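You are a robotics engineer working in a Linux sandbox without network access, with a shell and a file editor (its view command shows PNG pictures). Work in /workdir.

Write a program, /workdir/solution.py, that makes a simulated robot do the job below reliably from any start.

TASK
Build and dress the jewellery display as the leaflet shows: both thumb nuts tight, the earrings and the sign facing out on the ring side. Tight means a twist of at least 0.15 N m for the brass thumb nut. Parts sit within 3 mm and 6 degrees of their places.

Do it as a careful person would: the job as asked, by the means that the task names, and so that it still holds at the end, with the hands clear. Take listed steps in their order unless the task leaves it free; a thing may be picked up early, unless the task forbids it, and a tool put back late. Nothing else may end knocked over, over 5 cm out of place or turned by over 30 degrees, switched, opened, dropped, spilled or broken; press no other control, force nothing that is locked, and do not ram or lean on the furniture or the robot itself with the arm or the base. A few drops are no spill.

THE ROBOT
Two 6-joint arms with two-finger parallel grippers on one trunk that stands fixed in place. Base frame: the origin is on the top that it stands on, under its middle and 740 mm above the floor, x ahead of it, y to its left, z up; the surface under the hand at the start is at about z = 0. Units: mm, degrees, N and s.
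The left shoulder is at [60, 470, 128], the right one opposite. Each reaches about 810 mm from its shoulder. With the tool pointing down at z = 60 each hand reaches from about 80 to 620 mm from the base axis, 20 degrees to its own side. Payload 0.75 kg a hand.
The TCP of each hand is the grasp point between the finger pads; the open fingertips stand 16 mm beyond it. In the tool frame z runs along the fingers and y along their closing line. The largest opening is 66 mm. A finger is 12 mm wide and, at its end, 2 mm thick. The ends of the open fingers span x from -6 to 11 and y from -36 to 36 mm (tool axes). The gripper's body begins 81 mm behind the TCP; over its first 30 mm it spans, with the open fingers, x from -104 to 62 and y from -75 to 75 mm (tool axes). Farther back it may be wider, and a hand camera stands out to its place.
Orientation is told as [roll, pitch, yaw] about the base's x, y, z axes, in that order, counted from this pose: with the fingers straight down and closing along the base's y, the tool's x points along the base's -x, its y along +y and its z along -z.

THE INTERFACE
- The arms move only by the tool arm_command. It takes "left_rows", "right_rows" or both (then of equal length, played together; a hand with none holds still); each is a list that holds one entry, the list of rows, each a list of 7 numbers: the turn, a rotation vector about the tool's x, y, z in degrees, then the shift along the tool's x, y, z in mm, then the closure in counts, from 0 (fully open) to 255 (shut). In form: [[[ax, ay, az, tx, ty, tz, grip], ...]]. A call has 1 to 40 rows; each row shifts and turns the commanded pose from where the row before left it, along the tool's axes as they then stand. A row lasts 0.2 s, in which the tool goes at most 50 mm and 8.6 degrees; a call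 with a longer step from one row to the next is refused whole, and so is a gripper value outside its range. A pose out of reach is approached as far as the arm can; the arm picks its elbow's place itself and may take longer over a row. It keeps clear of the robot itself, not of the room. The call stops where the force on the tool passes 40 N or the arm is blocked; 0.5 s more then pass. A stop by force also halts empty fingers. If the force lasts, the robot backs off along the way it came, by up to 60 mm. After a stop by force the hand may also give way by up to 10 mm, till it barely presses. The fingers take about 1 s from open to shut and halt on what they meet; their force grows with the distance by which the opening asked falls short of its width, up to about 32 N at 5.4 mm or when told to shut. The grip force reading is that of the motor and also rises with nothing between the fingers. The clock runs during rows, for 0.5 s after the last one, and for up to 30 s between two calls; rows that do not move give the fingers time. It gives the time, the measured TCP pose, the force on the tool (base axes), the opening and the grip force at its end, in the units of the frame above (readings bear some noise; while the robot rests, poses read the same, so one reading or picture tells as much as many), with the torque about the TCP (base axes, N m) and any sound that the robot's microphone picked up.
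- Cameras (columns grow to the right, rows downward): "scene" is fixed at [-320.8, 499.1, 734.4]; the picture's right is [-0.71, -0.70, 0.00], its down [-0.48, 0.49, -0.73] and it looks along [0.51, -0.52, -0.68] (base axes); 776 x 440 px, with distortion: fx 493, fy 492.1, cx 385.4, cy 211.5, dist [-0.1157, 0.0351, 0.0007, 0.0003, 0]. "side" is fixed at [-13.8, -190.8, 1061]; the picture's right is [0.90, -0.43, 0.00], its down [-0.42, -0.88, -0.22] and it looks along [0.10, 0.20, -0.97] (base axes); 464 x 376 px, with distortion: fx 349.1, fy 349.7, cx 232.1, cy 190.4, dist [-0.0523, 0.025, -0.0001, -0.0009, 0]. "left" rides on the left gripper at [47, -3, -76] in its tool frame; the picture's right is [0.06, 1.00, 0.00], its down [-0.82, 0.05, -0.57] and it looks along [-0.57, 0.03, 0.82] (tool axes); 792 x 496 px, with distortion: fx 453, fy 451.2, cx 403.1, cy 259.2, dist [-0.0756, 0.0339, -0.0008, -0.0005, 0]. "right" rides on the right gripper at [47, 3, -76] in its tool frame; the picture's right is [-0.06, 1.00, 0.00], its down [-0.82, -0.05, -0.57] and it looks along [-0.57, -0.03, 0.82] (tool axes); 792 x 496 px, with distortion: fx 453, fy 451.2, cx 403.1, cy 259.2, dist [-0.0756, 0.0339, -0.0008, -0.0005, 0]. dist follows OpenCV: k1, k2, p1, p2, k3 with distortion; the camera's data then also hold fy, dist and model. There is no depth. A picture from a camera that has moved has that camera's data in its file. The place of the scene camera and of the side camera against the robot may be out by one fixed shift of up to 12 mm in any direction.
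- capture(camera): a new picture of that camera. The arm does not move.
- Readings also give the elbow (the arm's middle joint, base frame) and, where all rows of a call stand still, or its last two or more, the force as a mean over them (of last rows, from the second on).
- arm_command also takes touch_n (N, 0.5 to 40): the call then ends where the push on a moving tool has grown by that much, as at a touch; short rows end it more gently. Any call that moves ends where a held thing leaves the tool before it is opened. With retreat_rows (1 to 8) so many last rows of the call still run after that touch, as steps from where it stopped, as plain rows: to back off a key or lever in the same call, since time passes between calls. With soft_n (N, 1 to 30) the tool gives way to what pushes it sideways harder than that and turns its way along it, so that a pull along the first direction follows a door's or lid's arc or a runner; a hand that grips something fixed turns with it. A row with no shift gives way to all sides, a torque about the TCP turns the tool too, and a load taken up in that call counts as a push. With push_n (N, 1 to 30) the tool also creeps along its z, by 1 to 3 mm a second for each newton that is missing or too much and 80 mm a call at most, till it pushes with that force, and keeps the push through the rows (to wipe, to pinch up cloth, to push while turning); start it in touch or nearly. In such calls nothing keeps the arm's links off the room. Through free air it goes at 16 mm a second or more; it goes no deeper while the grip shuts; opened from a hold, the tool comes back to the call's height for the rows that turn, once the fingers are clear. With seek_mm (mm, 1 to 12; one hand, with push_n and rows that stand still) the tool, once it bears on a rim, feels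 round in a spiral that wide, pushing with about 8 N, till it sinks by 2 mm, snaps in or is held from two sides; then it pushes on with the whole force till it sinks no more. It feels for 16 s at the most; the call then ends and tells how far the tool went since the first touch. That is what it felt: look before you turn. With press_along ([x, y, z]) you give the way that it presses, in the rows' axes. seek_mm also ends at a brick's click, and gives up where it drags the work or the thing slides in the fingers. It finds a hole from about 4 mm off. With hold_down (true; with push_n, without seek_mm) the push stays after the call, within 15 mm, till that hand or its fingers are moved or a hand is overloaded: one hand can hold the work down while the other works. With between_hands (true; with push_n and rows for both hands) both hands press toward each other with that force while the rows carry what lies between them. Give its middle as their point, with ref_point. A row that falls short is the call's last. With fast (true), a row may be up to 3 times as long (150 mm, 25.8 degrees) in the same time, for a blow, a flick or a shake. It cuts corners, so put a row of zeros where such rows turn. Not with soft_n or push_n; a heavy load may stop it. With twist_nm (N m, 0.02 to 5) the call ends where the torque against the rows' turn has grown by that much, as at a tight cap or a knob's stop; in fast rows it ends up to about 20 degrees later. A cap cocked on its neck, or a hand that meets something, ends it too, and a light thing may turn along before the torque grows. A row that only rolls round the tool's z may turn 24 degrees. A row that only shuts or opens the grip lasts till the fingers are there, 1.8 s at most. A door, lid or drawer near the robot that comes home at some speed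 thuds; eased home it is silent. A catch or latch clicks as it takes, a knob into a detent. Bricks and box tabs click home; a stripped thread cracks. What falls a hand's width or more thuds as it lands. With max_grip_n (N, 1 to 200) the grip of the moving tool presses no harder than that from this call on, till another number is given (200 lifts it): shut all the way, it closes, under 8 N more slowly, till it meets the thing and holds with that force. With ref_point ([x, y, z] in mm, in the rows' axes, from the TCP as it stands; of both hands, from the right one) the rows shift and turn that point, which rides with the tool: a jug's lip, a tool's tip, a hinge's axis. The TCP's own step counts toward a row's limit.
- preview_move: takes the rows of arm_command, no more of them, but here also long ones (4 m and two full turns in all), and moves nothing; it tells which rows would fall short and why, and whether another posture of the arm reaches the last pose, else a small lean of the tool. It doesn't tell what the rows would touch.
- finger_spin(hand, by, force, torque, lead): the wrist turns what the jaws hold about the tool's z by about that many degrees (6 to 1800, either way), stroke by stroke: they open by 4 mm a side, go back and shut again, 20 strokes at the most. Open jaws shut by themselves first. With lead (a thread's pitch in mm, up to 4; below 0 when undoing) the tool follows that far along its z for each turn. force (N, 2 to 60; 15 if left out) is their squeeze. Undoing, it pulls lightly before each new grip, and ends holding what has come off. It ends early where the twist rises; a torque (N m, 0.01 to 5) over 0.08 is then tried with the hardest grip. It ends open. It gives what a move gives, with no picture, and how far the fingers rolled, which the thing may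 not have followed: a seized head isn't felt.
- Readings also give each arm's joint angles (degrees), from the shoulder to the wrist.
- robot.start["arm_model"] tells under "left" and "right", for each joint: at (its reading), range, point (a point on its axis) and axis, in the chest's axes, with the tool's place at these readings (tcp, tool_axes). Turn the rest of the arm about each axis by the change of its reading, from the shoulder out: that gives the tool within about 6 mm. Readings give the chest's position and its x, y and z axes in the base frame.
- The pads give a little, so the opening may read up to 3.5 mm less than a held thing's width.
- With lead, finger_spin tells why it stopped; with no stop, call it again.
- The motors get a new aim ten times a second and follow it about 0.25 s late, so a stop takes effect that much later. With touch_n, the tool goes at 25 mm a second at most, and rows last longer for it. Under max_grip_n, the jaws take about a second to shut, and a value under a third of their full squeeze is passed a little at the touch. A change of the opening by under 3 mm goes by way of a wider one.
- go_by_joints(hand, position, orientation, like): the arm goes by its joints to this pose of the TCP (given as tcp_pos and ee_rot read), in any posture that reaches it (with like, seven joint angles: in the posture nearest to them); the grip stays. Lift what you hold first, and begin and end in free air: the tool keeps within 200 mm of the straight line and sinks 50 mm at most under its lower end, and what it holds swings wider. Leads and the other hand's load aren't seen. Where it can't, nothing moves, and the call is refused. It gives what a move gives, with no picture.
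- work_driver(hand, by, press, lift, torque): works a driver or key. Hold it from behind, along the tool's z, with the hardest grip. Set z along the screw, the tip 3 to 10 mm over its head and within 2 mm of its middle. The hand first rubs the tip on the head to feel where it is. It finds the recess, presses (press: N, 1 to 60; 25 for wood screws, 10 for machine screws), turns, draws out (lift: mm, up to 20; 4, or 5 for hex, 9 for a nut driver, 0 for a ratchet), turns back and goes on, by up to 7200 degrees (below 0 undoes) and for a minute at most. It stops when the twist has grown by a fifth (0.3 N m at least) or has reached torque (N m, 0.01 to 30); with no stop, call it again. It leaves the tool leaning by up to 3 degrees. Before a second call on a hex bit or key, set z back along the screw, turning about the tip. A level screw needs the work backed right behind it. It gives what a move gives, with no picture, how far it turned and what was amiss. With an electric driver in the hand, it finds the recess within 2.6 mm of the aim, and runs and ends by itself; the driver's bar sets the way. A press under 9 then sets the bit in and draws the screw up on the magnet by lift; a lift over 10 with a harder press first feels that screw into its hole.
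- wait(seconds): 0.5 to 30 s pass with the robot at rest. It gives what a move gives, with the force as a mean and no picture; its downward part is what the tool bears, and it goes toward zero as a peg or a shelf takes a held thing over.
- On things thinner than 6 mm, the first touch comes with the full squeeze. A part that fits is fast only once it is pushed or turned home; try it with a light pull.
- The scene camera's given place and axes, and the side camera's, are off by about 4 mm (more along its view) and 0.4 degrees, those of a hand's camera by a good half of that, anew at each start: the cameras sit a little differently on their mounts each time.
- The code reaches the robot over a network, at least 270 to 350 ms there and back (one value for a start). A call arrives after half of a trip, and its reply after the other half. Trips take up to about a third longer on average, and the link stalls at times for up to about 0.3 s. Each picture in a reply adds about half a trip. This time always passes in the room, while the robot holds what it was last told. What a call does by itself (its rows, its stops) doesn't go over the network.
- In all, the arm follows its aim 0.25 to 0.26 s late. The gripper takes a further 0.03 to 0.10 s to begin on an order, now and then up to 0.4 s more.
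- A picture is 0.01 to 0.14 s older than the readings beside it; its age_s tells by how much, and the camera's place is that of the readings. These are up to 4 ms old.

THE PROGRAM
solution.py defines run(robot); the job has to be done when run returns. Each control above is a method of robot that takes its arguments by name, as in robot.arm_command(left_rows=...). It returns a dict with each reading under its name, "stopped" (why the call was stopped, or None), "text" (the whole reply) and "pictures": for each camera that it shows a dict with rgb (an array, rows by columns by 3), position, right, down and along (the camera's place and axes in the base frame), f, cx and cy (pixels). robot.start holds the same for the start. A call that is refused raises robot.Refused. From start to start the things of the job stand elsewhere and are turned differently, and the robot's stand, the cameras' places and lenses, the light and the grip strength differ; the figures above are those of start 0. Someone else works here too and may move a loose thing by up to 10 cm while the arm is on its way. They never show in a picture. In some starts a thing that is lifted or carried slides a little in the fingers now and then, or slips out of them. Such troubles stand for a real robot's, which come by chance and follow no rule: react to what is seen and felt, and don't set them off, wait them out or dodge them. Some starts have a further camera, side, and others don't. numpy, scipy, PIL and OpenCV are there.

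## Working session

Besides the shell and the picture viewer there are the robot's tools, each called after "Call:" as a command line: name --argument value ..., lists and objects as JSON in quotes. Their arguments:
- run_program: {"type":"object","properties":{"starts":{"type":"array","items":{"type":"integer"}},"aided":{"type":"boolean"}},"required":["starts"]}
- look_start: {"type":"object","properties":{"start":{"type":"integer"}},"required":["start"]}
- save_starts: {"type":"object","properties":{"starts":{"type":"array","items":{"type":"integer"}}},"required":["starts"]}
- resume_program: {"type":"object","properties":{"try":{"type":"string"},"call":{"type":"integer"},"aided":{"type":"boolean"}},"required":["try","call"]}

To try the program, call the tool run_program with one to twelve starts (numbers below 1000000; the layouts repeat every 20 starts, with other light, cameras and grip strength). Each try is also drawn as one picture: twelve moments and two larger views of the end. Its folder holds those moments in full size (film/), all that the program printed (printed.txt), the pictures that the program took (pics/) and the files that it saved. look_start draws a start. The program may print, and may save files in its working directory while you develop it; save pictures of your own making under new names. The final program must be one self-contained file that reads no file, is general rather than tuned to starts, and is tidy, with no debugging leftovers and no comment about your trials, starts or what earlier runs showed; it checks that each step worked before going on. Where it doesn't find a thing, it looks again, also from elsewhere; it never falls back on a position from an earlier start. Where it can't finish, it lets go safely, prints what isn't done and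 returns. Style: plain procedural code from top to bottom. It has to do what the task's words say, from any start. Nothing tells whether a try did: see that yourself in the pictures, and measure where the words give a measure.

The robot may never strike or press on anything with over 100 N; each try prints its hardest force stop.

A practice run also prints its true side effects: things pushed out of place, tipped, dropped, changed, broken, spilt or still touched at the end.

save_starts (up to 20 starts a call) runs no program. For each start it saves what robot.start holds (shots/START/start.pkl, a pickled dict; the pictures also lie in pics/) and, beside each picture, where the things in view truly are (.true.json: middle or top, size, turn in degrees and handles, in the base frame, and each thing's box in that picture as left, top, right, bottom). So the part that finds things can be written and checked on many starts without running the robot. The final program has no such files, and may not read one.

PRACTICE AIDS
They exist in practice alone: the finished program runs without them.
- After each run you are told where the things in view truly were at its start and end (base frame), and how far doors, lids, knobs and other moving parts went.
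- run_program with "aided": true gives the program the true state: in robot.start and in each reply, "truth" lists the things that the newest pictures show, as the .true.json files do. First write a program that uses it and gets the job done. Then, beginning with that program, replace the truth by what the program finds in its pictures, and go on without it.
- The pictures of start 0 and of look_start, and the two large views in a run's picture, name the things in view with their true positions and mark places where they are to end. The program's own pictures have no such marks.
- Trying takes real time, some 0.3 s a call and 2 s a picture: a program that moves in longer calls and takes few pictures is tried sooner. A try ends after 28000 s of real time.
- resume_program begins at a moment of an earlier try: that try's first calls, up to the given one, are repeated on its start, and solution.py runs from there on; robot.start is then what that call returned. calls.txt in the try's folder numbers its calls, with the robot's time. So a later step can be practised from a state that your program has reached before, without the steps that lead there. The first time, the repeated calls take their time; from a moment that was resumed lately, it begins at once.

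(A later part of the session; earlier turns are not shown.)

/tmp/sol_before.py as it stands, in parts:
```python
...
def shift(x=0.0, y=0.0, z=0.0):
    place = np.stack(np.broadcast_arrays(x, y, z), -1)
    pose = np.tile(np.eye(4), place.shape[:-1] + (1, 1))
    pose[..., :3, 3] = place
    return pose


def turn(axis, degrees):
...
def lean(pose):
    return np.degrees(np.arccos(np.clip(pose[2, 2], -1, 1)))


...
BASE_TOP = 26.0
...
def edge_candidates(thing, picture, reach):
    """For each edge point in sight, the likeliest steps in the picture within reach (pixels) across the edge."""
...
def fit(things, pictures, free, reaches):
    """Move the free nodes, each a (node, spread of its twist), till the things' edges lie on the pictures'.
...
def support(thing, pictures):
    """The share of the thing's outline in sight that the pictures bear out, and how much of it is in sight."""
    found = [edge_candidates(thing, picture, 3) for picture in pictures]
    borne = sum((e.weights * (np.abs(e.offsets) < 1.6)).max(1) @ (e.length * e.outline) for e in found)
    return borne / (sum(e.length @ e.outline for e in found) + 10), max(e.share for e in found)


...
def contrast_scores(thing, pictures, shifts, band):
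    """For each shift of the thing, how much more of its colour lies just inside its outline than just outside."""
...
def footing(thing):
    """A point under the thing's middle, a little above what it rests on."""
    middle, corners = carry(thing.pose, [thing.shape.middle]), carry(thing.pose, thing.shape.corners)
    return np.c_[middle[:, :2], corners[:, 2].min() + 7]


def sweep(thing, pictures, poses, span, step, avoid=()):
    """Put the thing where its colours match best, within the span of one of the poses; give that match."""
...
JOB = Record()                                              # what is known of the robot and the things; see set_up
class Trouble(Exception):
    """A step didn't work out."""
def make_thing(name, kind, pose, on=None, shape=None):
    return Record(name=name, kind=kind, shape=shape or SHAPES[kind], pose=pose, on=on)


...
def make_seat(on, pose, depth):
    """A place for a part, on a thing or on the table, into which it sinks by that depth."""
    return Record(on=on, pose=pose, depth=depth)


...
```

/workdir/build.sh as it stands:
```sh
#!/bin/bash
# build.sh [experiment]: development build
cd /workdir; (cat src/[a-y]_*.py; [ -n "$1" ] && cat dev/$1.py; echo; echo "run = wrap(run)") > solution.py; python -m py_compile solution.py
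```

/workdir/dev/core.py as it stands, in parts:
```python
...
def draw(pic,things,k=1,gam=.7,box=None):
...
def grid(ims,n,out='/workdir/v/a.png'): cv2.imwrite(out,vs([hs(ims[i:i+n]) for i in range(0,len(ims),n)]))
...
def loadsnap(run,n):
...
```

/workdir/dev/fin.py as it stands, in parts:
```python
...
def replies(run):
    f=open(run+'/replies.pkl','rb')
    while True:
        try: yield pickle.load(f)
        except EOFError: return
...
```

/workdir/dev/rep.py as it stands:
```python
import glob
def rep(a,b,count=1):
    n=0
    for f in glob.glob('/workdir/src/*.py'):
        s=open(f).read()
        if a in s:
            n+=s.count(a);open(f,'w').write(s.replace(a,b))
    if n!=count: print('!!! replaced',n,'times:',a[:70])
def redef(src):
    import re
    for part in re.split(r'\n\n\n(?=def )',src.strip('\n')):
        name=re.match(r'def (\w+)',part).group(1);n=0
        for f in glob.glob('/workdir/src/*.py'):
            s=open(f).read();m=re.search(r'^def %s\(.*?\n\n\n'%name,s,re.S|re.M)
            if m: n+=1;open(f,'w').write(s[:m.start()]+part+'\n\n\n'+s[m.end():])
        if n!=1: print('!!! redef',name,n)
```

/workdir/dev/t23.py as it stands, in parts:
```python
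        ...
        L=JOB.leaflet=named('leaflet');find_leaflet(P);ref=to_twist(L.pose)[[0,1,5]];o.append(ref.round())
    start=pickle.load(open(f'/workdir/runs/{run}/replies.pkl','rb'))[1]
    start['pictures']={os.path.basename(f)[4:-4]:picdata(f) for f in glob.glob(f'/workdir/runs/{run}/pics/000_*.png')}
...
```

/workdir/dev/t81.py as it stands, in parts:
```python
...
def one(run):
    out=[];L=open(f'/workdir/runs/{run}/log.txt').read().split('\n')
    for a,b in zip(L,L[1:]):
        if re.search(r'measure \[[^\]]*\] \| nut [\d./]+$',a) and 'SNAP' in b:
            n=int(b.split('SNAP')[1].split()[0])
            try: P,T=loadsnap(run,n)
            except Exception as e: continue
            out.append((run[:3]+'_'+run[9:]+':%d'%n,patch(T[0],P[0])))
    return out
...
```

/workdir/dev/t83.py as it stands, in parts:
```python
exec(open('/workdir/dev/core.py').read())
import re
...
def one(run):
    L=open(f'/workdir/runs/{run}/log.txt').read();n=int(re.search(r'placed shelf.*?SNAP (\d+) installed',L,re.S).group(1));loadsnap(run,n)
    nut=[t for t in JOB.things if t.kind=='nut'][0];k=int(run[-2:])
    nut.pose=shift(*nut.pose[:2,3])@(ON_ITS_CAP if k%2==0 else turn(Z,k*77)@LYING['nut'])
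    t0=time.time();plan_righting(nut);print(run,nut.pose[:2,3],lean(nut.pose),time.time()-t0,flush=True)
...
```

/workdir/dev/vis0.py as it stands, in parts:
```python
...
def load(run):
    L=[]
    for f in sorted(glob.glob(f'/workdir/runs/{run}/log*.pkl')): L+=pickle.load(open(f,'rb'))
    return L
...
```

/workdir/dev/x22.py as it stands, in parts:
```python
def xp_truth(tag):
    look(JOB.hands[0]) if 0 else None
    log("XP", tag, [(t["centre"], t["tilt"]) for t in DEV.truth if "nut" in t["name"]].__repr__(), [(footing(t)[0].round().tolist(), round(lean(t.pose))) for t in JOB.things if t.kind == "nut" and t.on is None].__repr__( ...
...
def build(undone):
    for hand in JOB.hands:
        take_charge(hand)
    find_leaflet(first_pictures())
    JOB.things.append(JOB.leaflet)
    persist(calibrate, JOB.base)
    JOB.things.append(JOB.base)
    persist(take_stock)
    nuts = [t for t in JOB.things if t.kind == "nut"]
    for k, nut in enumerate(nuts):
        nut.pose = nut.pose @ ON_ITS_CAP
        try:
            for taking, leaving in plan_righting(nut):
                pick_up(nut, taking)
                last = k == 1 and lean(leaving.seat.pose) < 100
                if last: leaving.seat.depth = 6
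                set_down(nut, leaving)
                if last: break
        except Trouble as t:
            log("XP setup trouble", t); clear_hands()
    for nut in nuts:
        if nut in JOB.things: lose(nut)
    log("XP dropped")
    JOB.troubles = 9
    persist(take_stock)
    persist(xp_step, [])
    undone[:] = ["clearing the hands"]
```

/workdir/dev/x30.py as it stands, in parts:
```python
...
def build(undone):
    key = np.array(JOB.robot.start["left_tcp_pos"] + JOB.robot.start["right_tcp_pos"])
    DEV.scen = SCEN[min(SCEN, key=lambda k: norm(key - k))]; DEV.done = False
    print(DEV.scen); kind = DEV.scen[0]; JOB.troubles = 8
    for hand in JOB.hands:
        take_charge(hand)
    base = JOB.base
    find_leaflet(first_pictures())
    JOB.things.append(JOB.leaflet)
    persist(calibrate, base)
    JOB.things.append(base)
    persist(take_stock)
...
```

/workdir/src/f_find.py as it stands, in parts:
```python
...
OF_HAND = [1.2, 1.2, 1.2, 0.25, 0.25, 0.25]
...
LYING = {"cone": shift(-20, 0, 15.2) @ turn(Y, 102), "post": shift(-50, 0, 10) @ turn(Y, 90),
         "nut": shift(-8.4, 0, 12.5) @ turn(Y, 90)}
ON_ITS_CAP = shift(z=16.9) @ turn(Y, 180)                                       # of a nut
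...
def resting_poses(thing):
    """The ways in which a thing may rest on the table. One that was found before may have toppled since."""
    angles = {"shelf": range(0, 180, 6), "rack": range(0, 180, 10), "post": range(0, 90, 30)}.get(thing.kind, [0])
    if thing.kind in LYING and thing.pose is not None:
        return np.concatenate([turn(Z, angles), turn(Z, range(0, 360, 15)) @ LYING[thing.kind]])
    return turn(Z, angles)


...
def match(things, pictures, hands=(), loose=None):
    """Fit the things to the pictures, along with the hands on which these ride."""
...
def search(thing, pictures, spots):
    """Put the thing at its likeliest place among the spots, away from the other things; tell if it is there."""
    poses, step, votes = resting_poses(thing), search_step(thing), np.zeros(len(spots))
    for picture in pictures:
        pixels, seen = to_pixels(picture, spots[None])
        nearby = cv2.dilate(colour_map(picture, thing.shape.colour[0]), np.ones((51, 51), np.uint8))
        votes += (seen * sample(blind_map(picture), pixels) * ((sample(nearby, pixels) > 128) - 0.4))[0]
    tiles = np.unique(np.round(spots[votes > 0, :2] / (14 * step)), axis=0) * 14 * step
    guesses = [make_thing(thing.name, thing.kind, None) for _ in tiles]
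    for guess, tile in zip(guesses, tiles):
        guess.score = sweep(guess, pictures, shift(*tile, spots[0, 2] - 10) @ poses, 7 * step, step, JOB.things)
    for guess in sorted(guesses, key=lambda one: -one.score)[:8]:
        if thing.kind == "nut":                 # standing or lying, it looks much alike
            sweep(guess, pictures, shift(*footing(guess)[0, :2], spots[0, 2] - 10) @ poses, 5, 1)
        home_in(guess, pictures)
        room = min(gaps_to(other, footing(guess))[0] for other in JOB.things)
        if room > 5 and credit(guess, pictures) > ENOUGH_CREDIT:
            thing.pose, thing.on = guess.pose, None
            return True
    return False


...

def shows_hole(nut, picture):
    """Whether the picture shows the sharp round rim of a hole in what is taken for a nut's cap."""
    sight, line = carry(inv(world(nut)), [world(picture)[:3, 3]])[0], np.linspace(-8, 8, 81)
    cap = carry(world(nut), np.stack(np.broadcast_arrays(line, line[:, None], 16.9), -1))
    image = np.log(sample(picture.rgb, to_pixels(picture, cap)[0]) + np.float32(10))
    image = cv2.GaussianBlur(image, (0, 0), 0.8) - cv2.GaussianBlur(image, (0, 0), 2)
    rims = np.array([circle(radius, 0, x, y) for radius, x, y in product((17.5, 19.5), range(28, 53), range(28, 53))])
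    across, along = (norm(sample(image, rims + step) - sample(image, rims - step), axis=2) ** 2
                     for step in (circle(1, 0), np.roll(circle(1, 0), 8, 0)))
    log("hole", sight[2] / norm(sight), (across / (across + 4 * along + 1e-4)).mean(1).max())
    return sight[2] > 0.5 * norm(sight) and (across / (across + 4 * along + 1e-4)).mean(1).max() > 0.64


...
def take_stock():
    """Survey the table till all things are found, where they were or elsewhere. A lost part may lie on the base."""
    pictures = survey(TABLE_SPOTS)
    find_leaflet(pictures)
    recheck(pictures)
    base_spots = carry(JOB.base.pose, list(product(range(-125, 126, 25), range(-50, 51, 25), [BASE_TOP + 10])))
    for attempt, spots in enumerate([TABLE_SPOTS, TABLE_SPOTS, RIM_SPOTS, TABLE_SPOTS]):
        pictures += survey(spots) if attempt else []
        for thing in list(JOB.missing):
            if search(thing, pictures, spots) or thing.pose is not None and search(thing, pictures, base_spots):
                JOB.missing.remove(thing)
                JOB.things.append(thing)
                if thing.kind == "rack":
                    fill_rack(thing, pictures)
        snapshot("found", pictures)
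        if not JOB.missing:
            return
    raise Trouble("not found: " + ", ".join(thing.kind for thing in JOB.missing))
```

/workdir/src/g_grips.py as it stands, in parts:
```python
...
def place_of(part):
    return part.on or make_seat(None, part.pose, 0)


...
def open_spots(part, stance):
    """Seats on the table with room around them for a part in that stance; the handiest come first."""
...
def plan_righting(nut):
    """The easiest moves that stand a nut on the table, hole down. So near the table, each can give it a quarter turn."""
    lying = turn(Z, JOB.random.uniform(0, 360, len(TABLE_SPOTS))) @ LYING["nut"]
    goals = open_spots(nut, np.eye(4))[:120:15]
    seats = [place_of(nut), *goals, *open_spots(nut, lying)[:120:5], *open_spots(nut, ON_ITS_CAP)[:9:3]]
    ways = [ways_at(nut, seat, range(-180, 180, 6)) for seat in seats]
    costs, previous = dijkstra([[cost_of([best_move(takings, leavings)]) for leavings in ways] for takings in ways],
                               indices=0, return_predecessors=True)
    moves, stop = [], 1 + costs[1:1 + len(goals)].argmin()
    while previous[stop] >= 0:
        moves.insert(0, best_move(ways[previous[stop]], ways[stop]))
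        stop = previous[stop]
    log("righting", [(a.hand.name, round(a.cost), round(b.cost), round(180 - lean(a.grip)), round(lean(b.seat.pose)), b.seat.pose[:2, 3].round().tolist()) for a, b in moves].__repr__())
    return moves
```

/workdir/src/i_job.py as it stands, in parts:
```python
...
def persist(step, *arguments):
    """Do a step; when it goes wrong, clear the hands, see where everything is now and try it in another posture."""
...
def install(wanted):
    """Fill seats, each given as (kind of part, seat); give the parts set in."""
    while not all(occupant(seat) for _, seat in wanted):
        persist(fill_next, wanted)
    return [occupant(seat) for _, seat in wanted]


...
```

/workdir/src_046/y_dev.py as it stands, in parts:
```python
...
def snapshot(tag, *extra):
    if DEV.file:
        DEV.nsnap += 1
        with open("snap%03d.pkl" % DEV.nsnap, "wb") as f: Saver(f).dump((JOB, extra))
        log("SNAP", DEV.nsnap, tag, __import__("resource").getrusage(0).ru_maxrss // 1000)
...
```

```bash
cd /workdir; cp solution_046.py solution.py; for r in runs/048*; do echo $r; grep -h "XP dropped\|XP setup\|FINAL\|TROUBLE\|righting\|found\|NOTE\|Error" $r/log.txt | cut -c1-170; done
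```

```text
runs/048_start3024
 190.1 c74 p34 SNAP 1 found 238
 190.1 c74 p34 righting [('left', 57, 48, 126, 90, [233.0, 200.0]), ('left', 15, 12, 36, 0, [100.0, 175.0])]
 285.2 c104 p39 righting [('left', 66, 52, 132, 90, [282.0, 229.0]), ('left', 14, 12, 36, 0, [225.0, 275.0])]
 358.6 c124 p42 XP dropped
 433.9 c161 p60 SNAP 10 found 238
 433.9 c161 p60 righting [('left', 14, 12, 36, 0, [200.0, 200.0])]
 506.2 c179 p63 righting [('left', 14, 12, 36, 0, [275.0, 225.0])]
 560.6 c192 p67 TROUBLE the fingers didn't close on the nut as they should 
 654.0 c235 p85 SNAP 19 found 238
 654.0 c235 p85 righting [('left', 15, 16, 48, 0, [50.0, 150.0])]
 721.4 c250 p88 TROUBLE the nut isn't where it was expected 
 813.4 c293 p106 SNAP 24 found 238
 833.5 c295 p107 TROUBLE the nut isn't where it was expected 
 928.5 c339 p125 SNAP 27 found 238
 954.2 c341 p126 TROUBLE the nut isn't where it was expected 
runs/048_start3025
 189.3 c76 p35 SNAP 1 found 237
 189.3 c76 p35 righting [('right', 50, 49, 126, 90, [-8.0, -174.0]), ('right', 14, 12, 36, 0, [200.0, -225.0])]
 231.1 c79 p36 XP setup trouble the nut isn't where it was expected
 238.7 c82 p36 righting [('right', 57, 48, 126, 90, [42.0, -197.0]), ('right', 14, 12, 36, 0, [125.0, -225.0])]
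 310.7 c100 p40 XP dropped
 383.0 c137 p58 SNAP 7 found 237
 383.0 c137 p58 righting [('right', 15, 12, 36, 0, [225.0, -225.0])]
 449.3 c152 p60 righting [('right', 17, 16, 48, 0, [75.0, -75.0])]
 556.8 c185 p66 XP FINAL [([223.0, -219.0, 8.0], 0), ([71.0, -64.0, 13.0], 90)] [([224.0, -225.0, 7.0], 0), ([75.0, -75.0, 7.0], 0)]
 567.1 c190 p67 TROUBLE the nut isn't where it was expected 
 646.7 c231 p84 SNAP 18 found 237
 673.6 c236 p86 XP FINAL [([223.0, -219.0, 8.0], 0), ([71.0, -64.0, 13.0], 90)] [([224.0, -224.0, 7.0], 0), ([69.0, -70.0, 7.0], 0)]
runs/048_start3026
 185.3 c75 p34 SNAP 1 found 237
 185.3 c75 p34 righting [('right', 50, 51, 126, 90, [17.0, -125.0]), ('right', 13, 12, 36, 0, [50.0, -100.0])]
 302.3 c112 p42 righting [('left', 50, 50, 126, 90, [17.0, 149.0]), ('left', 14, 14, 42, 0, [225.0, 200.0])]
 373.7 c129 p45 XP dropped
 454.2 c165 p62 SNAP 13 found 237
 454.2 c165 p62 righting [('right', 36, 29, 90, 90, [17.0, -176.0]), ('right', 14, 12, 36, 0, [125.0, -225.0])]
 538.2 c191 p69 TROUBLE the nut isn't where it was expected 
 640.0 c235 p87 SNAP 22 found 237
 640.0 c235 p87 righting [('right', 16, 16, 48, 0, [175.0, -125.0])]
 679.3 c237 p88 TROUBLE the nut isn't where it was expected 
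 769.3 c280 p106 SNAP 25 found 237
 769.3 c280 p106 righting [('left', 16, 16, 48, 0, [100.0, 125.0])]
 835.0 c293 p110 NOTE arm_command left stopped in row 1 (left hand): the held thing left the tool; the commanded pose is now the measured one
 836.6 c294 p110 TROUBLE the fingers didn't close on the nut as they should 
 923.0 c337 p128 SNAP 31 found 237
 923.0 c337 p128 righting [('right', 36, 30, 90, 90, [205.0, -182.0]), ('right', 15, 12, 36, 0, [75.0, -200.0])]
1020.8 c370 p136 TROUBLE the fingers didn't close on the nut as they should 
runs/048_start3027
 186.7 c73 p34 SNAP 1 found 236
 186.7 c73 p34 righting [('left', 71, 65, 150, 180, [250.0, -100.0]), ('right', 51, 49, 126, 90, [82.0, -121.0]), ('right', 14, 12, 36, 0, [75.0, -200.0])]
 238.0 c82 p36 NOTE arm_command left stopped in row 10 (left hand): the held thing left the tool; the commanded pose is now the measured one
 238.0 c82 p36 XP setup trouble the nut has slipped out of the fingers
 247.6 c86 p36 righting [('right', 50, 49, 126, 90, [33.0, -173.0]), ('right', 14, 12, 36, 0, [75.0, -200.0])]
 312.7 c102 p39 XP dropped
 387.7 c139 p57 SNAP 7 found 236
 387.7 c139 p57 righting [('right', 14, 12, 36, 0, [75.0, -200.0])]
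 430.8 c142 p58 TROUBLE the nut has fallen the wrong way up 
 524.5 c185 p76 SNAP 10 found 236
 524.5 c185 p76 righting [('right', 14, 11, 30, 0, [75.0, -225.0])]
 587.4 c201 p79 righting [('left', 39, 22, 66, 90, [17.0, 125.0]), ('left', 15, 13, 36, 0, [300.0, 300.0])]
 707.6 c241 p88 XP FINAL [([296.0, 299.0, 13.0], 90), ([77.0, -230.0, 8.0], 0)] [([76.0, -228.0, 7.0], 0), ([300.0, 300.0, 7.0], 0)]
 745.2 c258 p92 XP FINAL [([296.0, 299.0, 13.0], 90), ([77.0, -230.0, 8.0], 0)] [([76.0, -228.0, 7.0], 0), ([293.0, 298.0, 7.0], 0)]
runs/048_start3028
 196.3 c79 p36 SNAP 1 found 241
 196.3 c79 p36 righting [('left', 70, 62, 144, 180, [100.0, -75.0]), ('right', 51, 50, 126, 90, [42.0, -253.0]), ('right', 14, 14, 42, 0, [150.0, -175.0])]
 321.3 c120 p42 righting [('left', 56, 51, 126, 90, [56.0, 219.0]), ('left', 18, 14, 42, 0, [0.0, 200.0])]
 389.0 c134 p44 XP dropped
 469.7 c172 p62 SNAP 10 found 241
 469.7 c172 p62 righting [('right', 20, 14, 42, 0, [0.0, -175.0])]
 548.2 c193 p66 righting [('left', 14, 16, 48, 0, [75.0, 150.0])]
 590.8 c196 p67 TROUBLE the nut isn't where it was expected 
 679.5 c239 p85 SNAP 17 found 241
 679.5 c239 p85 righting [('left', 65, 42, 114, 90, [83.0, 124.0]), ('left', 19, 17, 48, 0, [0.0, 200.0])]
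 717.1 c242 p86 NOTE arm_command left left hand out of reach, approached as far as the arm can: row 4 (row 4: the arm would meet the robot's body; short by 4.0 mm and 1.0
 717.1 c242 p86 TROUBLE out of reach 
 806.3 c283 p103 SNAP 20 found 241
 806.3 c283 p103 righting [('left', 66, 15, 48, 90, [33.0, 203.0]), ('left', 15, 14, 36, 0, [125.0, 275.0])]
 842.0 c284 p103 NOTE arm_command left left hand out of reach, approached as far as the arm can: row 22 (row 22: the arm would meet the robot's body; short by 13.0 mm and
 842.0 c284 p103 TROUBLE out of reach 
 932.0 c327 p121 SNAP 22 found 241
 932.0 c327 p121 righting [('left', 60, 44, 114, 90, [19.0, 231.0]), ('right', 17, 14, 42, 0, [125.0, -250.0])]
 968.5 c330 p122 NOTE arm_command left left hand out of reach, approached as far as the arm can: row 4 (row 4: the arm would meet the robot's body; short by 4.0 mm and 1.
 968.5 c330 p122 TROUBLE out of reach 
runs/048_start3030
 175.2 c74 p34 SNAP 1 found 235
 175.2 c74 p34 righting [('left', 49, 50, 126, 90, [169.0, 270.0]), ('left', 15, 13, 36, 0, [75.0, 175.0])]
 273.2 c103 p39 righting [('right', 50, 50, 126, 90, [58.0, -177.0]), ('right', 14, 13, 36, 0, [0.0, -150.0])]
 338.1 c118 p41 XP dropped
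 410.6 c155 p59 SNAP 9 found 235
 410.6 c155 p59 righting [('right', 14, 13, 36, 0, [25.0, -175.0])]
 460.5 c161 p61 TROUBLE the nut isn't where it was expected 
 545.3 c204 p79 SNAP 13 found 235
 545.3 c204 p79 righting [('right', 16, 16, 48, 0, [275.0, 25.0])]
 627.4 c222 p82 righting [('left', 15, 16, 48, 0, [50.0, 100.0])]
 706.9 c240 p85 TROUBLE the nut isn't where it was expected 
 801.2 c283 p103 SNAP 21 found 235
 835.5 c291 p106 XP FINAL [([43.0, 101.0, 12.0], 90), ([282.0, 35.0, 13.0], 90)] [([283.0, 36.0, 7.0], 0), ([42.0, 103.0, 7.0], 0)]
 844.0 c296 p107 TROUBLE the nut isn't where it was expected 
 935.9 c340 p125 SNAP 27 found 235
 974.0 c348 p127 TROUBLE the nut isn't where it was expected 
```

```bash
cd /workdir; grep -h "XP sight\|gripped\|lifted\|hole\|TROUBLE\|righting\|measure" runs/048_start3030/log.txt | sed 's/\.0//g' | cut -c1-150 | head -48; cat > dev/t84.py <<'E'
exec(open('/workdir/dev/core.py').read())
import re
DEV.quiet=True
ims=[]
for run in sys.argv[1:]:
    L=open(f'/workdir/runs/{run}/log.txt').read().split('\n')
    for a,b in zip(L,L[1:]):
        if re.search(r'measure \[[^\]]*\] \| nut [\d./]+$',a) and 'SNAP' in b:
            n=int(b.split('SNAP')[1].split()[0]);P,T=loadsnap(run,n)
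            im=draw(P[0],T[:1],.45,box=(220,0,590,330));cv2.putText(im,'%s:%d t%s %.2f'%(run[-4:],n,a.split()[0],support(T[0],P)[0]),(1,145),0,.38,(255,255,0));ims.append(im)
grid(ims,10)
E
python3 dev/t84.py 048_start3030 048_start3024 048_start3025
```

```text
 175.2 c74 p34 righting [('left', 49, 50, 126, 90, [169, 270]), ('left', 15, 13, 36, 0, [75, 175])]
 211.6 c76 p35 measure [-0.63 -01 -0.58] | nut 0.82/10
 211.6 c76 p35 SNAP 2 measure 235
 211.6 c76 p35 XP sight [([438, 332, 8], 0), ([300, -248, 8], 0)] [([437, 331, 7], 180), ([301, -247, 7], 0)]
 218.5 c80 p36 measure [-0.66 -01 -0.46] | nut 0.77/10
 218.5 c80 p36 SNAP 3 measure 235
 218.5 c80 p36 XP sight [([438, 332, 8], 0), ([300, -248, 8], 0)] [([437, 332, 7], 180), ([301, -247, 7], 0)]
 220.5 c81 p36 gripped nut 7 24.20 330
 223.7 c83 p36 lifted 24.20
 245.1 c90 p37 measure [0.69 0.32 0.84] | nut 0.55/10
 245.1 c90 p37 SNAP 4 measure 235
 245.1 c90 p37 XP sight [([173, 279, 13], 90), ([300, -248, 8], 0)] [([175, 280, 7], 90), ([301, -247, 7], 0)]
 249.6 c93 p38 measure [ 0.75 -07  0.32] | nut 0.58/10
 249.6 c93 p38 SNAP 5 measure 235
 249.6 c93 p38 XP sight [([173, 279, 13], 90), ([300, -248, 8], 0)] [([173, 279, 7], 90), ([301, -247, 7], 0)]
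 252.5 c95 p39 measure [ 0.43 -05  0.24] | nut 0.54/10
 252.5 c95 p39 SNAP 6 measure 235
 252.5 c95 p39 XP sight [([173, 279, 13], 90), ([300, -248, 8], 0)] [([173, 278, 7], 90), ([301, -247, 7], 0)]
 254.4 c96 p39 gripped nut 7 23.50 32.80
 257.5 c98 p39 lifted 23.50
 273.2 c103 p39 righting [('right', 50, 50, 126, 90, [58, -177]), ('right', 14, 13, 36, 0, [0, -150])]
 312.9 c106 p40 measure [-0.33  02 -0.34] | nut 0.83/10
 312.9 c106 p40 SNAP 7 measure 235
 312.9 c106 p40 XP sight [] [([75, 175, 7], 0), ([302, -247, 7], 180)]
 319.9 c110 p41 measure [-0.26  0.   -0.19] | nut 0.73/10
 319.9 c110 p41 SNAP 8 measure 235
 319.9 c110 p41 XP sight [] [([75, 175, 7], 0), ([302, -248, 7], 180)]
 321.8 c111 p41 gripped nut 8 23.70 32.60
 325.1 c113 p41 lifted 23.70
 410.6 c155 p59 righting [('right', 14, 13, 36, 0, [25, -175])]
 455.9 c158 p60 measure [-1.55  02 -0.52] | nut 0.38/10
 455.9 c158 p60 SNAP 10 measure 235
 455.9 c158 p60 hole 0.94 0.43
 455.9 c158 p60 XP sight [] [([27, -178, 7], 90), ([76, 177, 7], 90)]
 460.5 c161 p61 measure [-0.83  0.   -0.78] | nut 0.27/10
 460.5 c161 p61 SNAP 11 measure 235
 460.5 c161 p61 XP sight [] [([29, -178, 7], 90), ([76, 177, 7], 90)]
 460.5 c161 p61 TROUBLE the nut isn't where it was expected 
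 545.3 c204 p79 righting [('right', 16, 16, 48, 0, [275, 25])]
 590.7 c207 p80 measure [ 0.52  02 -0.12] | nut 0.50/10
 590.7 c207 p80 SNAP 14 measure 235
 590.7 c207 p80 hole 0.40 0.41
 590.7 c207 p80 XP sight [] [([30, -177, 7], 90), ([77, 179, 7], 90)]
 595.3 c210 p81 measure [ 0.14 -06 -03] | nut 0.36/10
 595.3 c210 p81 SNAP 15 measure 235
 595.3 c210 p81 hole 0.32 0.31
 595.3 c210 p81 XP sight [] [([29, -177, 7], 90), ([77, 179, 7], 90)]
 603.1 c214 p82 measure [ 1.    06 -1.24] | nut 0.38/10
```

View /workdir/v/a.png

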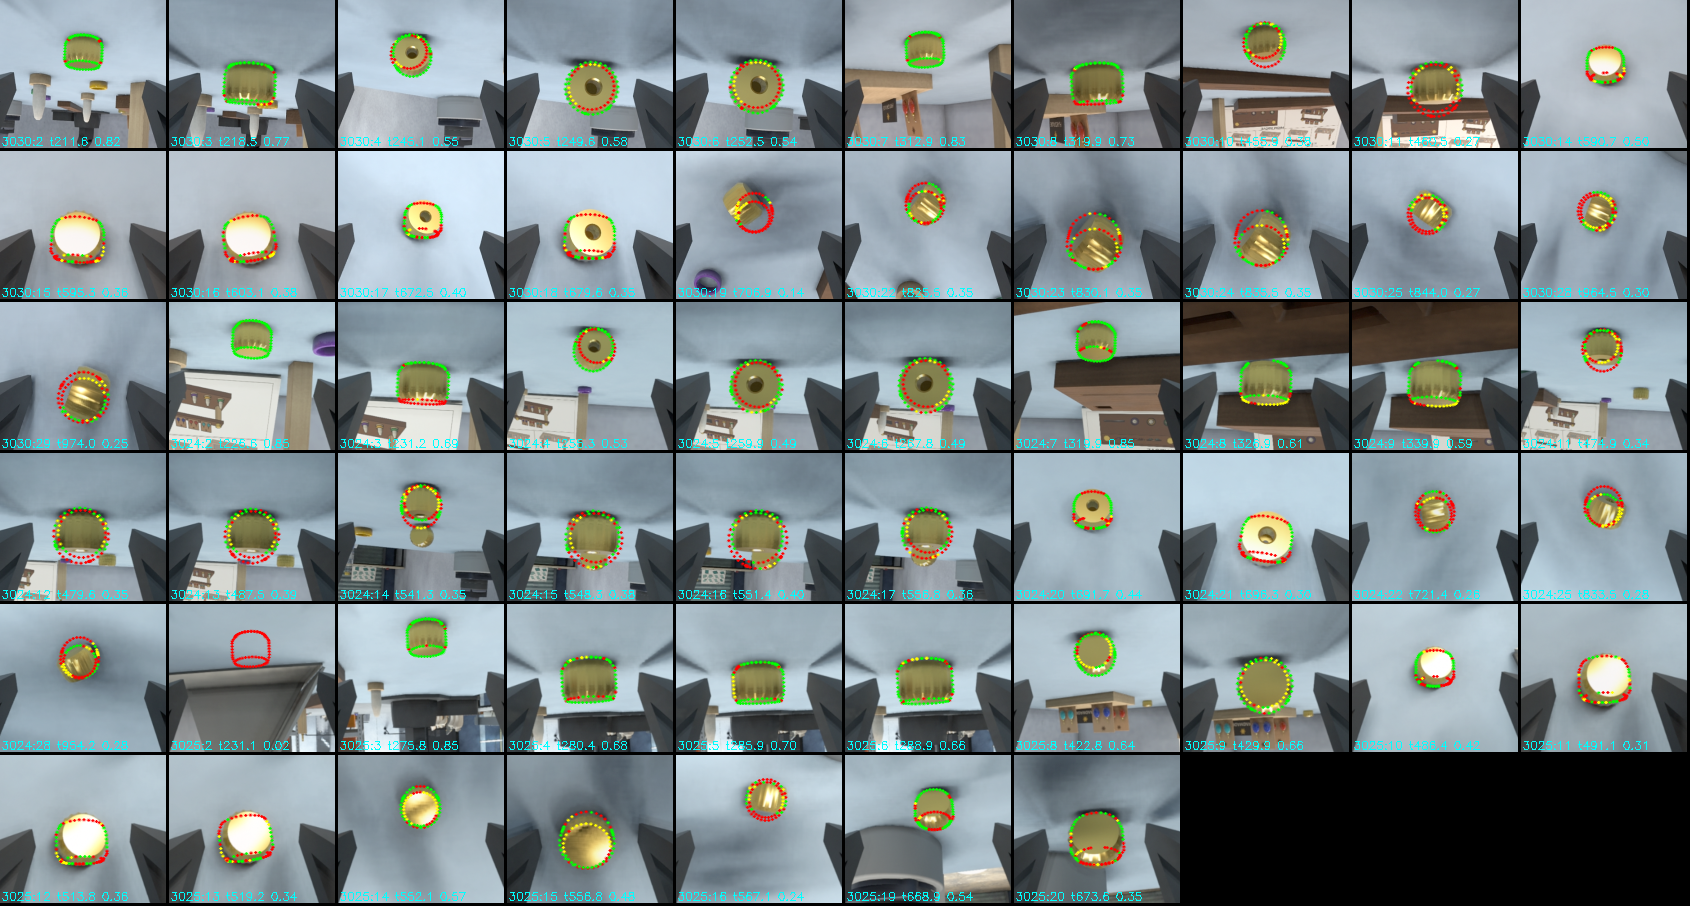

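```bash
cd /workdir; cat > dev/t85.py <<'E'
exec(open('/workdir/dev/core.py').read())
import re
from multiprocessing import Pool
DEV.quiet=True
def one(run):
    f=open(f'/workdir/runs/{run}/replies.pkl','rb');R=[];out=[]
    while True:
        try: R.append(pickle.load(f)[1].get('truth'))
        except EOFError: break
    for c,n in re.findall(r' c(\d+) p\d+ SNAP (\d+) found',open(f'/workdir/runs/{run}/log.txt').read()):
        P,=loadsnap(run,int(n));T=[t for r in R[int(c)-30:int(c)+1] for t in r or [] if 'nut' in t['name']]
        for nut in [t for t in JOB.things if t.kind=='nut' and t.on is None]:
            tr=min(T[::-1],key=lambda t:norm(footing(nut)[0]-t['centre']));t0=time.time()
            Q=[p for p in P if edge_candidates(nut,p,3).share>.4]
            tries=[make_thing(nut.name,'nut',pose) for pose in shift(*footing(nut)[0]-[0,0,7])@resting_poses(nut)[:13]]
            S=[]
            for t in tries:
                match([t],Q);s=[]
                for p in Q:
                    seen=make_thing(t.name,t.kind,t.pose);fit([seen],[p],[(seen,OF_HAND)],(6,3));e=edge_candidates(seen,p,3)
                    s.append([support(seen,[p])[0],(e.weights*np.exp(-(e.offsets/.8)**2)).max(1)@(e.length*e.outline)/(e.length@e.outline+10)])
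                S.append([support(t,Q)[0],*np.mean(s,0),contrast_scores(t,Q,np.zeros((1,3)),1.6)[0]])
            S=np.array(S);out.append((tr['tilt'],'%s:%s %s n%d d%.0f'%(run[-4:],n,tr['tilt'],len(Q),norm(footing(nut)[0,:2]-tr['centre'][:2])),S[0],S[1:].max(0)-S[0],round(time.time()-t0,1)))
    return out
for o in sorted(sum(Pool(2).map(one,sorted(os.path.basename(r) for r in glob.glob('/workdir/runs/048*'))),[]),key=lambda o:o[:2]): print(*o[1:])
E
time OMP_NUM_THREADS=1 OPENBLAS_NUM_THREADS=1 python3 dev/t85.py
```

```text
multiprocessing.pool.RemoteTraceback: 
"""
Traceback (most recent call last):
  File "/workdir/dev/t85.py", line 13, in one
    tr=min(T[::-1],key=lambda t:norm(footing(nut)[0]-t['centre']));t0=time.time()
ValueError: min() iterable argument is empty
"""

The above exception was the direct cause of the following exception:

Traceback (most recent call last):
  File "/workdir/dev/t85.py", line 25, in <module>
    for o in sorted(sum(Pool(2).map(one,sorted(os.path.basename(r) for r in glob.glob('/workdir/runs/048*'))),[]),key=lambda o:o[:2]): print(*o[1:])
                        ~~~~~~~~~~~^^^^^^^^^^^^^^^^^^^^^^^^^^^^^^^^^^^^^^^^^^^^^^^^^^^^^^^^^^^^^^^^^^^^^^^^^^
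ValueError: min() iterable argument is empty

real	1m19.136s
user	2m29.251s
sys	0m1.067s
```

```bash
cd /workdir; sed -i "s/tr=min(T\[::-1\],key=lambda t:norm(footing(nut)\[0\]-t\['centre'\]))/tr=min(T[::-1]+[dict(centre=footing(nut)[0]+[15,0,0],tilt=-1)],key=lambda t:norm(footing(nut)[0]-t['centre']))/" dev/t85.py; time OMP_NUM_THREADS=1 OPENBLAS_NUM_THREADS=1 python3 dev/t85.py
```

```text
3030:13 -1 n3 d15 [0.79 0.78 0.68 0.63] [-0.04 -0.01 -0.15  0.11] 2.2
3030:13 -1 n5 d15 [0.68 0.68 0.52 0.65] [0.02 0.11 0.03 0.05] 3.6
3030:9 -1 n4 d15 [0.57 0.73 0.66 0.46] [ 0.13  0.05 -0.1   0.19] 2.7
3030:9 -1 n4 d15 [0.68 0.76 0.43 0.53] [ 0.07 -0.01  0.03  0.11] 2.8
3024:1 0 n5 d3 [0.64 0.64 0.52 0.36] [-0.07  0.02 -0.09  0.1 ] 2.8
3024:1 0 n8 d3 [0.72 0.76 0.68 0.61] [-0.22  0.   -0.19 -0.08] 4.6
3025:1 0 n3 d5 [0.79 0.76 0.66 0.63] [-0.11  0.01 -0.11  0.03] 1.8
3025:1 0 n5 d6 [0.75 0.72 0.64 0.48] [-0.13  0.04 -0.09  0.02] 2.9
3025:18 0 n7 d5 [0.73 0.7  0.55 0.57] [-0.22 -0.02 -0.16 -0.02] 4.8
3025:7 0 n4 d5 [0.75 0.72 0.57 0.68] [-0.08  0.03 -0.1   0.02] 2.8
3026:1 0 n6 d2 [0.76 0.74 0.61 0.69] [-0.21 -0.02 -0.17 -0.14] 3.6
3026:1 0 n8 d3 [0.63 0.66 0.6  0.53] [-0.06  0.02 -0.16 -0.  ] 4.8
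3026:13 0 n3 d2 [0.65 0.81 0.74 0.52] [ 0.    0.05 -0.17  0.06] 2.1
3026:22 0 n4 d2 [0.61 0.81 0.72 0.51] [ 0.03 -0.01 -0.2   0.04] 2.8
3026:25 0 n3 d3 [0.65 0.79 0.71 0.57] [ 0.1   0.08 -0.15  0.14] 2.2
3026:31 0 n4 d3 [0.75 0.8  0.72 0.61] [ 0.06  0.09 -0.12  0.07] 3.0
3027:1 0 n5 d1 [0.77 0.76 0.65 0.65] [-0.07 -0.02 -0.22  0.03] 3.2
3027:1 0 n5 d1 [0.67 0.65 0.53 0.56] [-0.12  0.01 -0.12 -0.05] 3.0
3028:1 0 n6 d6 [0.62 0.71 0.62 0.45] [-0.1  -0.01 -0.17  0.01] 3.6
3028:1 0 n7 d6 [0.73 0.76 0.66 0.58] [-0.14  0.03 -0.16  0.02] 4.7
3030:1 0 n4 d1 [0.81 0.77 0.68 0.62] [-0.14  0.03 -0.15  0.03] 2.5
3030:1 0 n7 d2 [0.72 0.7  0.58 0.63] [-0.11 -0.04 -0.2  -0.09] 4.3
3024:19 90 n7 d3 [0.42 0.52 0.26 0.45] [0.42 0.3  0.45 0.17] 5.0
3024:24 90 n4 d3 [0.5  0.6  0.32 0.51] [0.37 0.25 0.4  0.16] 3.0
3024:24 90 n6 d2 [0.44 0.63 0.36 0.43] [0.43 0.24 0.37 0.27] 4.2
3024:27 90 n5 d3 [0.49 0.53 0.28 0.39] [0.44 0.33 0.46 0.25] 3.4
3024:27 90 n6 d4 [0.45 0.58 0.31 0.45] [0.45 0.26 0.44 0.17] 4.2
3025:18 90 n5 d5 [0.4  0.56 0.32 0.4 ] [0.46 0.29 0.35 0.31] 3.4
3025:7 90 n3 d6 [0.66 0.66 0.45 0.54] [0.26 0.22 0.33 0.2 ] 2.1
3027:10 90 n5 d3 [0.55 0.66 0.44 0.5 ] [0.29 0.19 0.17 0.18] 3.7
3027:7 90 n5 d3 [0.61 0.62 0.43 0.48] [0.17 0.26 0.19 0.16] 3.8
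3028:10 90 n3 d8 [0.51 0.52 0.31 0.37] [0.18 0.23 0.28 0.2 ] 2.1
3028:17 90 n2 d6 [0.6  0.63 0.39 0.5 ] [0.22 0.29 0.28 0.13] 1.5
3028:17 90 n2 d9 [0.46 0.45 0.26 0.39] [0.13 0.18 0.28 0.21] 1.4
3028:20 90 n3 d12 [0.5  0.49 0.27 0.28] [0.37 0.33 0.42 0.46] 2.3
3028:20 90 n3 d5 [0.58 0.68 0.43 0.52] [0.19 0.16 0.22 0.15] 2.2
3028:22 90 n3 d4 [0.63 0.74 0.54 0.52] [0.06 0.1  0.05 0.1 ] 2.2
3028:22 90 n3 d9 [0.57 0.58 0.33 0.38] [0.28 0.29 0.44 0.29] 2.3
3030:21 90 n5 d2 [0.54 0.66 0.38 0.39] [0.37 0.23 0.37 0.3 ] 3.6
3030:21 90 n7 d1 [0.42 0.51 0.26 0.44] [0.45 0.31 0.4  0.25] 5.0
3030:27 90 n3 d1 [0.51 0.66 0.37 0.4 ] [0.44 0.23 0.4  0.3 ] 2.1
3030:27 90 n7 d3 [0.41 0.56 0.3  0.42] [0.41 0.27 0.36 0.2 ] 4.9
3024:10 180 n3 d4 [0.69 0.7  0.44 0.58] [-0.05  0.   -0.02  0.04] 2.1
3024:10 180 n8 d4 [0.5  0.53 0.31 0.27] [-0.02 -0.01 -0.01  0.07] 5.4
3024:19 180 n7 d4 [0.53 0.56 0.33 0.28] [-0.13 -0.05 -0.01  0.03] 4.8
3026:13 180 n5 d1 [0.62 0.7  0.46 0.57] [0.02 0.04 0.01 0.12] 3.7
3026:22 180 n4 d1 [0.68 0.71 0.51 0.52] [0.06 0.04 0.02 0.15] 2.7
3026:25 180 n4 d1 [0.7  0.71 0.48 0.62] [0.02 0.09 0.05 0.1 ] 2.8
3026:31 180 n2 d2 [0.68 0.68 0.53 0.66] [0.06 0.13 0.04 0.06] 1.6
3027:10 180 n5 d1 [0.61 0.61 0.34 0.33] [-0.06 -0.03 -0.03  0.1 ] 3.8
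3027:7 180 n7 d1 [0.38 0.42 0.23 0.16] [0.03 0.01 0.03 0.14] 5.2
3028:10 180 n4 d3 [0.62 0.63 0.38 0.53] [-0.07  0.02 -0.02  0.06] 3.0
real	1m41.572s
user	2m56.034s
sys	0m0.865s
```

```bash
cd /workdir; cat > /tmp/e5.py <<'E'
exec(open('/workdir/dev/rep.py').read())
rep('''        if thing.kind == "nut":                 # standing or lying, it looks much alike
            sweep(guess, pictures, shift(*footing(guess)[0, :2], spots[0, 2] - 10) @ poses, 5, 1)
''','')
rep('''def shows_hole(''','''def exactness(thing, picture):
    """How exactly the thing's outline can be laid on the picture's edges, from 0 to 1."""
    seen = make_thing(thing.name, thing.kind, thing.pose)
    fit([seen], [picture], [(seen, OF_HAND)], (6, 3))
    edges = edge_candidates(seen, picture, 3)
    exact = (edges.weights * np.exp(-(edges.offsets / 0.8) ** 2)).max(1)
    return exact @ (edges.length * edges.outline) / (edges.length @ edges.outline + 10)


def find_stance(nut, pictures):
    """A nut looks much alike however it has fallen: try each stance, and keep the one that fits most exactly."""
    pictures = [picture for picture in pictures if edge_candidates(nut, picture, 3).share > 0.4]
    stances = [np.eye(4), ON_ITS_CAP, *turn(Z, range(0, 360, 15)) @ LYING["nut"]]
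    guesses = [make_thing(nut.name, nut.kind, pose) for pose in shift(*footing(nut)[0] - [0, 0, 7]) @ stances]
    for guess in guesses:
        match([guess], pictures)
    nut.pose = max(guesses, key=lambda guess: sum(exactness(guess, picture) for picture in pictures)).pose


def shows_hole(''')
rep('''        snapshot("found", pictures)
        if not JOB.missing:
            return
    raise Trouble("not found: " + ", ".join(thing.kind for thing in JOB.missing))
''','''        if not JOB.missing:
            break
    else:
        raise Trouble("not found: " + ", ".join(thing.kind for thing in JOB.missing))
    for nut in [thing for thing in JOB.things if JOB.troubles and thing.kind == "nut" and thing.on is None]:
        find_stance(nut, pictures)
    snapshot("found", pictures)
''')
rep('''    goals = open_spots(nut, np.eye(4))[:120:15]
    seats = [place_of(nut), *goals, *open_spots(nut, lying)[:120:5], *open_spots(nut, ON_ITS_CAP)[:9:3]]
''','''    goals, on_side, on_cap = ([seat for seat in open_spots(nut, stance) if seat.pose[0, 3] > 120][:most:step]
                              for stance, most, step in ((np.eye(4), 96, 12), (lying, 96, 4), (ON_ITS_CAP, 9, 3)))
    seats = [place_of(nut), *goals, *on_side, *on_cap]
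''')
rep('''    """The easiest moves that stand a nut on the table, hole down. So near the table, each can give it a quarter turn."""''',
'''    """The easiest moves, well clear of the trunk, that stand a nut on the table. Each can give it a quarter turn."""''')
E
python3 /tmp/e5.py; python3 - <<'E'
s=open('/workdir/dev/t85.py').read()
a=s.index("            Q=[p for");b=s.index("    return out")
s=s[:a]+'''            if n=='1' and run[-1] in '456': continue
            E.clear();find_stance(nut,P);S=np.reshape(E,(26,-1)).mean(1);k=S[2:].argmax()
            out.append((tr['tilt'],'%s:%s true %s got %.0f n%d'%(run[-4:],n,tr['tilt'],lean(nut.pose),len(E)//26),np.r_[S[:2],S[2+k],S[2+(k+12)%24]],np.degrees(np.arctan2(*nut.pose[1::-1,2])).round(),footing(nut)[0,:2].round()))
'''+s[b:]
s=s.replace("def one(run):","E=[];_ex=exactness\ndef exactness(*a):\n    E.append(_ex(*a));return E[-1]\ndef one(run):").replace("Pool(2).map(one,sorted(os.path.basename(r) for r in glob.glob('/workdir/runs/048*')))","Pool(2).map(one,sorted(os.path.basename(r) for r in glob.glob('/workdir/runs/048*')),1)")
open('/workdir/dev/t86.py','w').write(s)
E
time OMP_NUM_THREADS=1 OPENBLAS_NUM_THREADS=1 python3 dev/t86.py
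```

```text
3030:13 true -1 got 180 n3 [0.68 0.8  0.53 0.46] -46.0 [  32. -177.]
3030:13 true -1 got 180 n5 [0.52 0.6  0.56 0.39] 102.0 [ 75. 178.]
3030:9 true -1 got 180 n4 [0.66 0.74 0.56 0.46] 128.0 [  31. -177.]
3030:9 true -1 got 180 n4 [0.43 0.57 0.46 0.38] 171.0 [ 76. 179.]
3025:18 true 0 got 180 n7 [0.55 0.63 0.39 0.36] -154.0 [ 224. -224.]
3025:7 true 0 got 180 n4 [0.57 0.69 0.47 0.36] -111.0 [ 474. -250.]
3026:13 true 0 got 180 n3 [0.74 0.82 0.56 0.53] -82.0 [ 40. 156.]
3026:22 true 0 got 180 n4 [0.72 0.83 0.55 0.51] 27.0 [ 39. 155.]
3026:25 true 0 got 180 n3 [0.71 0.83 0.59 0.5 ] -124.0 [ 38. 155.]
3026:31 true 0 got 180 n4 [0.72 0.85 0.64 0.52] 15.0 [ 58. 140.]
3027:1 true 0 got 180 n5 [0.65 0.71 0.43 0.36] -103.0 [400. 197.]
3027:1 true 0 got 180 n5 [0.53 0.61 0.41 0.33] -53.0 [ 386. -268.]
3028:1 true 0 got 180 n6 [0.62 0.64 0.45 0.44] -59.0 [129.  55.]
3028:1 true 0 got 180 n7 [0.66 0.79 0.5  0.45] 106.0 [453.  53.]
3030:1 true 0 got 180 n4 [0.68 0.81 0.53 0.44] 37.0 [437. 332.]
3030:1 true 0 got 180 n7 [0.58 0.66 0.42 0.37] -155.0 [ 301. -247.]
3024:19 true 90 got 90 n7 [0.26 0.31 0.71 0.71] 44.0 [196. 207.]
3024:24 true 90 got 90 n4 [0.32 0.35 0.72 0.7 ] 45.0 [196. 206.]
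3024:24 true 90 got 90 n6 [0.36 0.4  0.73 0.62] 165.0 [ 53. 158.]
3024:27 true 90 got 90 n5 [0.28 0.35 0.74 0.73] 164.0 [ 53. 157.]
3024:27 true 90 got 90 n6 [0.31 0.39 0.75 0.7 ] 43.0 [196. 206.]
3025:18 true 90 got 90 n5 [0.32 0.35 0.68 0.6 ] 170.0 [ 71. -69.]
3025:7 true 90 got 90 n3 [0.45 0.52 0.78 0.64] 163.0 [  59. -192.]
3027:10 true 90 got 90 n5 [0.44 0.48 0.69 0.61] -177.0 [  20. -175.]
3027:7 true 90 got 90 n5 [0.43 0.54 0.77 0.62] -176.0 [  20. -175.]
3028:10 true 90 got 90 n3 [0.31 0.3  0.61 0.59] -110.0 [ 22. 262.]
3028:17 true 90 got 90 n2 [0.39 0.44 0.78 0.63] -169.0 [  -2. -177.]
3028:17 true 90 got 90 n2 [0.26 0.32 0.53 0.47] 77.0 [ 39. 343.]
3028:20 true 90 got 90 n3 [0.43 0.48 0.81 0.65] -165.0 [  -2. -177.]
3028:20 true 90 got 90 n3 [0.27 0.28 0.69 0.59] 76.0 [ 40. 339.]
3028:22 true 90 got 90 n3 [0.54 0.62 0.78 0.57] -167.0 [   0. -176.]
3028:22 true 90 got 90 n3 [0.33 0.31 0.77 0.75] 74.0 [ 39. 340.]
3030:21 true 90 got 90 n5 [0.38 0.34 0.76 0.63] -179.0 [ 45. 102.]
3030:21 true 90 got 90 n7 [0.26 0.31 0.65 0.62] 116.0 [283.  36.]
3030:27 true 90 got 90 n3 [0.37 0.4  0.81 0.64] 179.0 [ 44. 102.]
3030:27 true 90 got 90 n7 [0.3  0.36 0.68 0.65] -62.0 [283.  36.]
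3024:10 true 180 got 180 n3 [0.44 0.55 0.42 0.33] 109.0 [ 99. 178.]
3024:10 true 180 got 180 n8 [0.31 0.48 0.3  0.28] -7.0 [286. 241.]
3024:19 true 180 got 180 n7 [0.33 0.5  0.33 0.31] -57.0 [278. 237.]
3026:13 true 180 got 180 n5 [0.46 0.58 0.47 0.41] 54.0 [  50. -100.]
3026:22 true 180 got 180 n4 [0.51 0.56 0.53 0.48] 147.0 [  23. -175.]
3026:25 true 180 got 180 n4 [0.48 0.62 0.53 0.41] 130.0 [  41. -104.]
3026:31 true 180 got 180 n2 [0.53 0.62 0.61 0.43] 159.0 [  40. -104.]
3027:10 true 180 got 180 n5 [0.34 0.56 0.35 0.28] 128.0 [333. 193.]
3027:7 true 180 got 180 n7 [0.23 0.35 0.26 0.21] -42.0 [333. 193.]
3028:10 true 180 got 180 n4 [0.38 0.57 0.37 0.33] -6.0 [ 153. -176.]
real	2m23.027s
user	3m57.054s
sys	0m0.688s
```

```bash
cd /workdir; cat > /tmp/e6.py <<'E'
exec(open('/workdir/dev/rep.py').read())
redef('''
def find_stance(nut, pictures):
    """Tell by its outline whether a nut stands or lies. Which end has the hole shows only from close by."""
    pictures = [picture for picture in pictures if edge_candidates(nut, picture, 3).share > 0.4]
    stances = [np.eye(4), ON_ITS_CAP, *turn(Z, range(0, 360, 15)) @ LYING["nut"]]
    guesses = [make_thing(nut.name, nut.kind, pose) for pose in shift(*footing(nut)[0] - [0, 0, 7]) @ stances]
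    for guess in guesses:
        match([guess], pictures)
    pose = max(guesses, key=lambda guess: sum(exactness(guess, picture) for picture in pictures)).pose
    nut.pose = pose if pose[:3, 2] @ (nut.pose[:3, 2] + [0, 0, 0.5]) > -0.1 else pose @ ON_ITS_CAP
''')
s=open('/workdir/dev/x22.py').read()
s=s.replace('''    persist(xp_step, [])
''','''    nuts = install([("nut", make_seat(JOB.base, shift(x, 15, BASE_TOP), 0)) for x in (-60, 60)])
    xp_truth("FINAL")
''').replace("JOB.troubles = 9","JOB.troubles = 8")
s+='''
_ways_at = ways_at
def ways_at(part, seat, tilts=None):
    return _ways_at(part, seat, tilts and (tilts if JOB.troubles else [36, -48, 126, 132, -144, 162]))
'''
open('/workdir/dev/x22.py','w').write(s)
E
python3 /tmp/e6.py; ./build.sh x22
```

```text
(no output)
```

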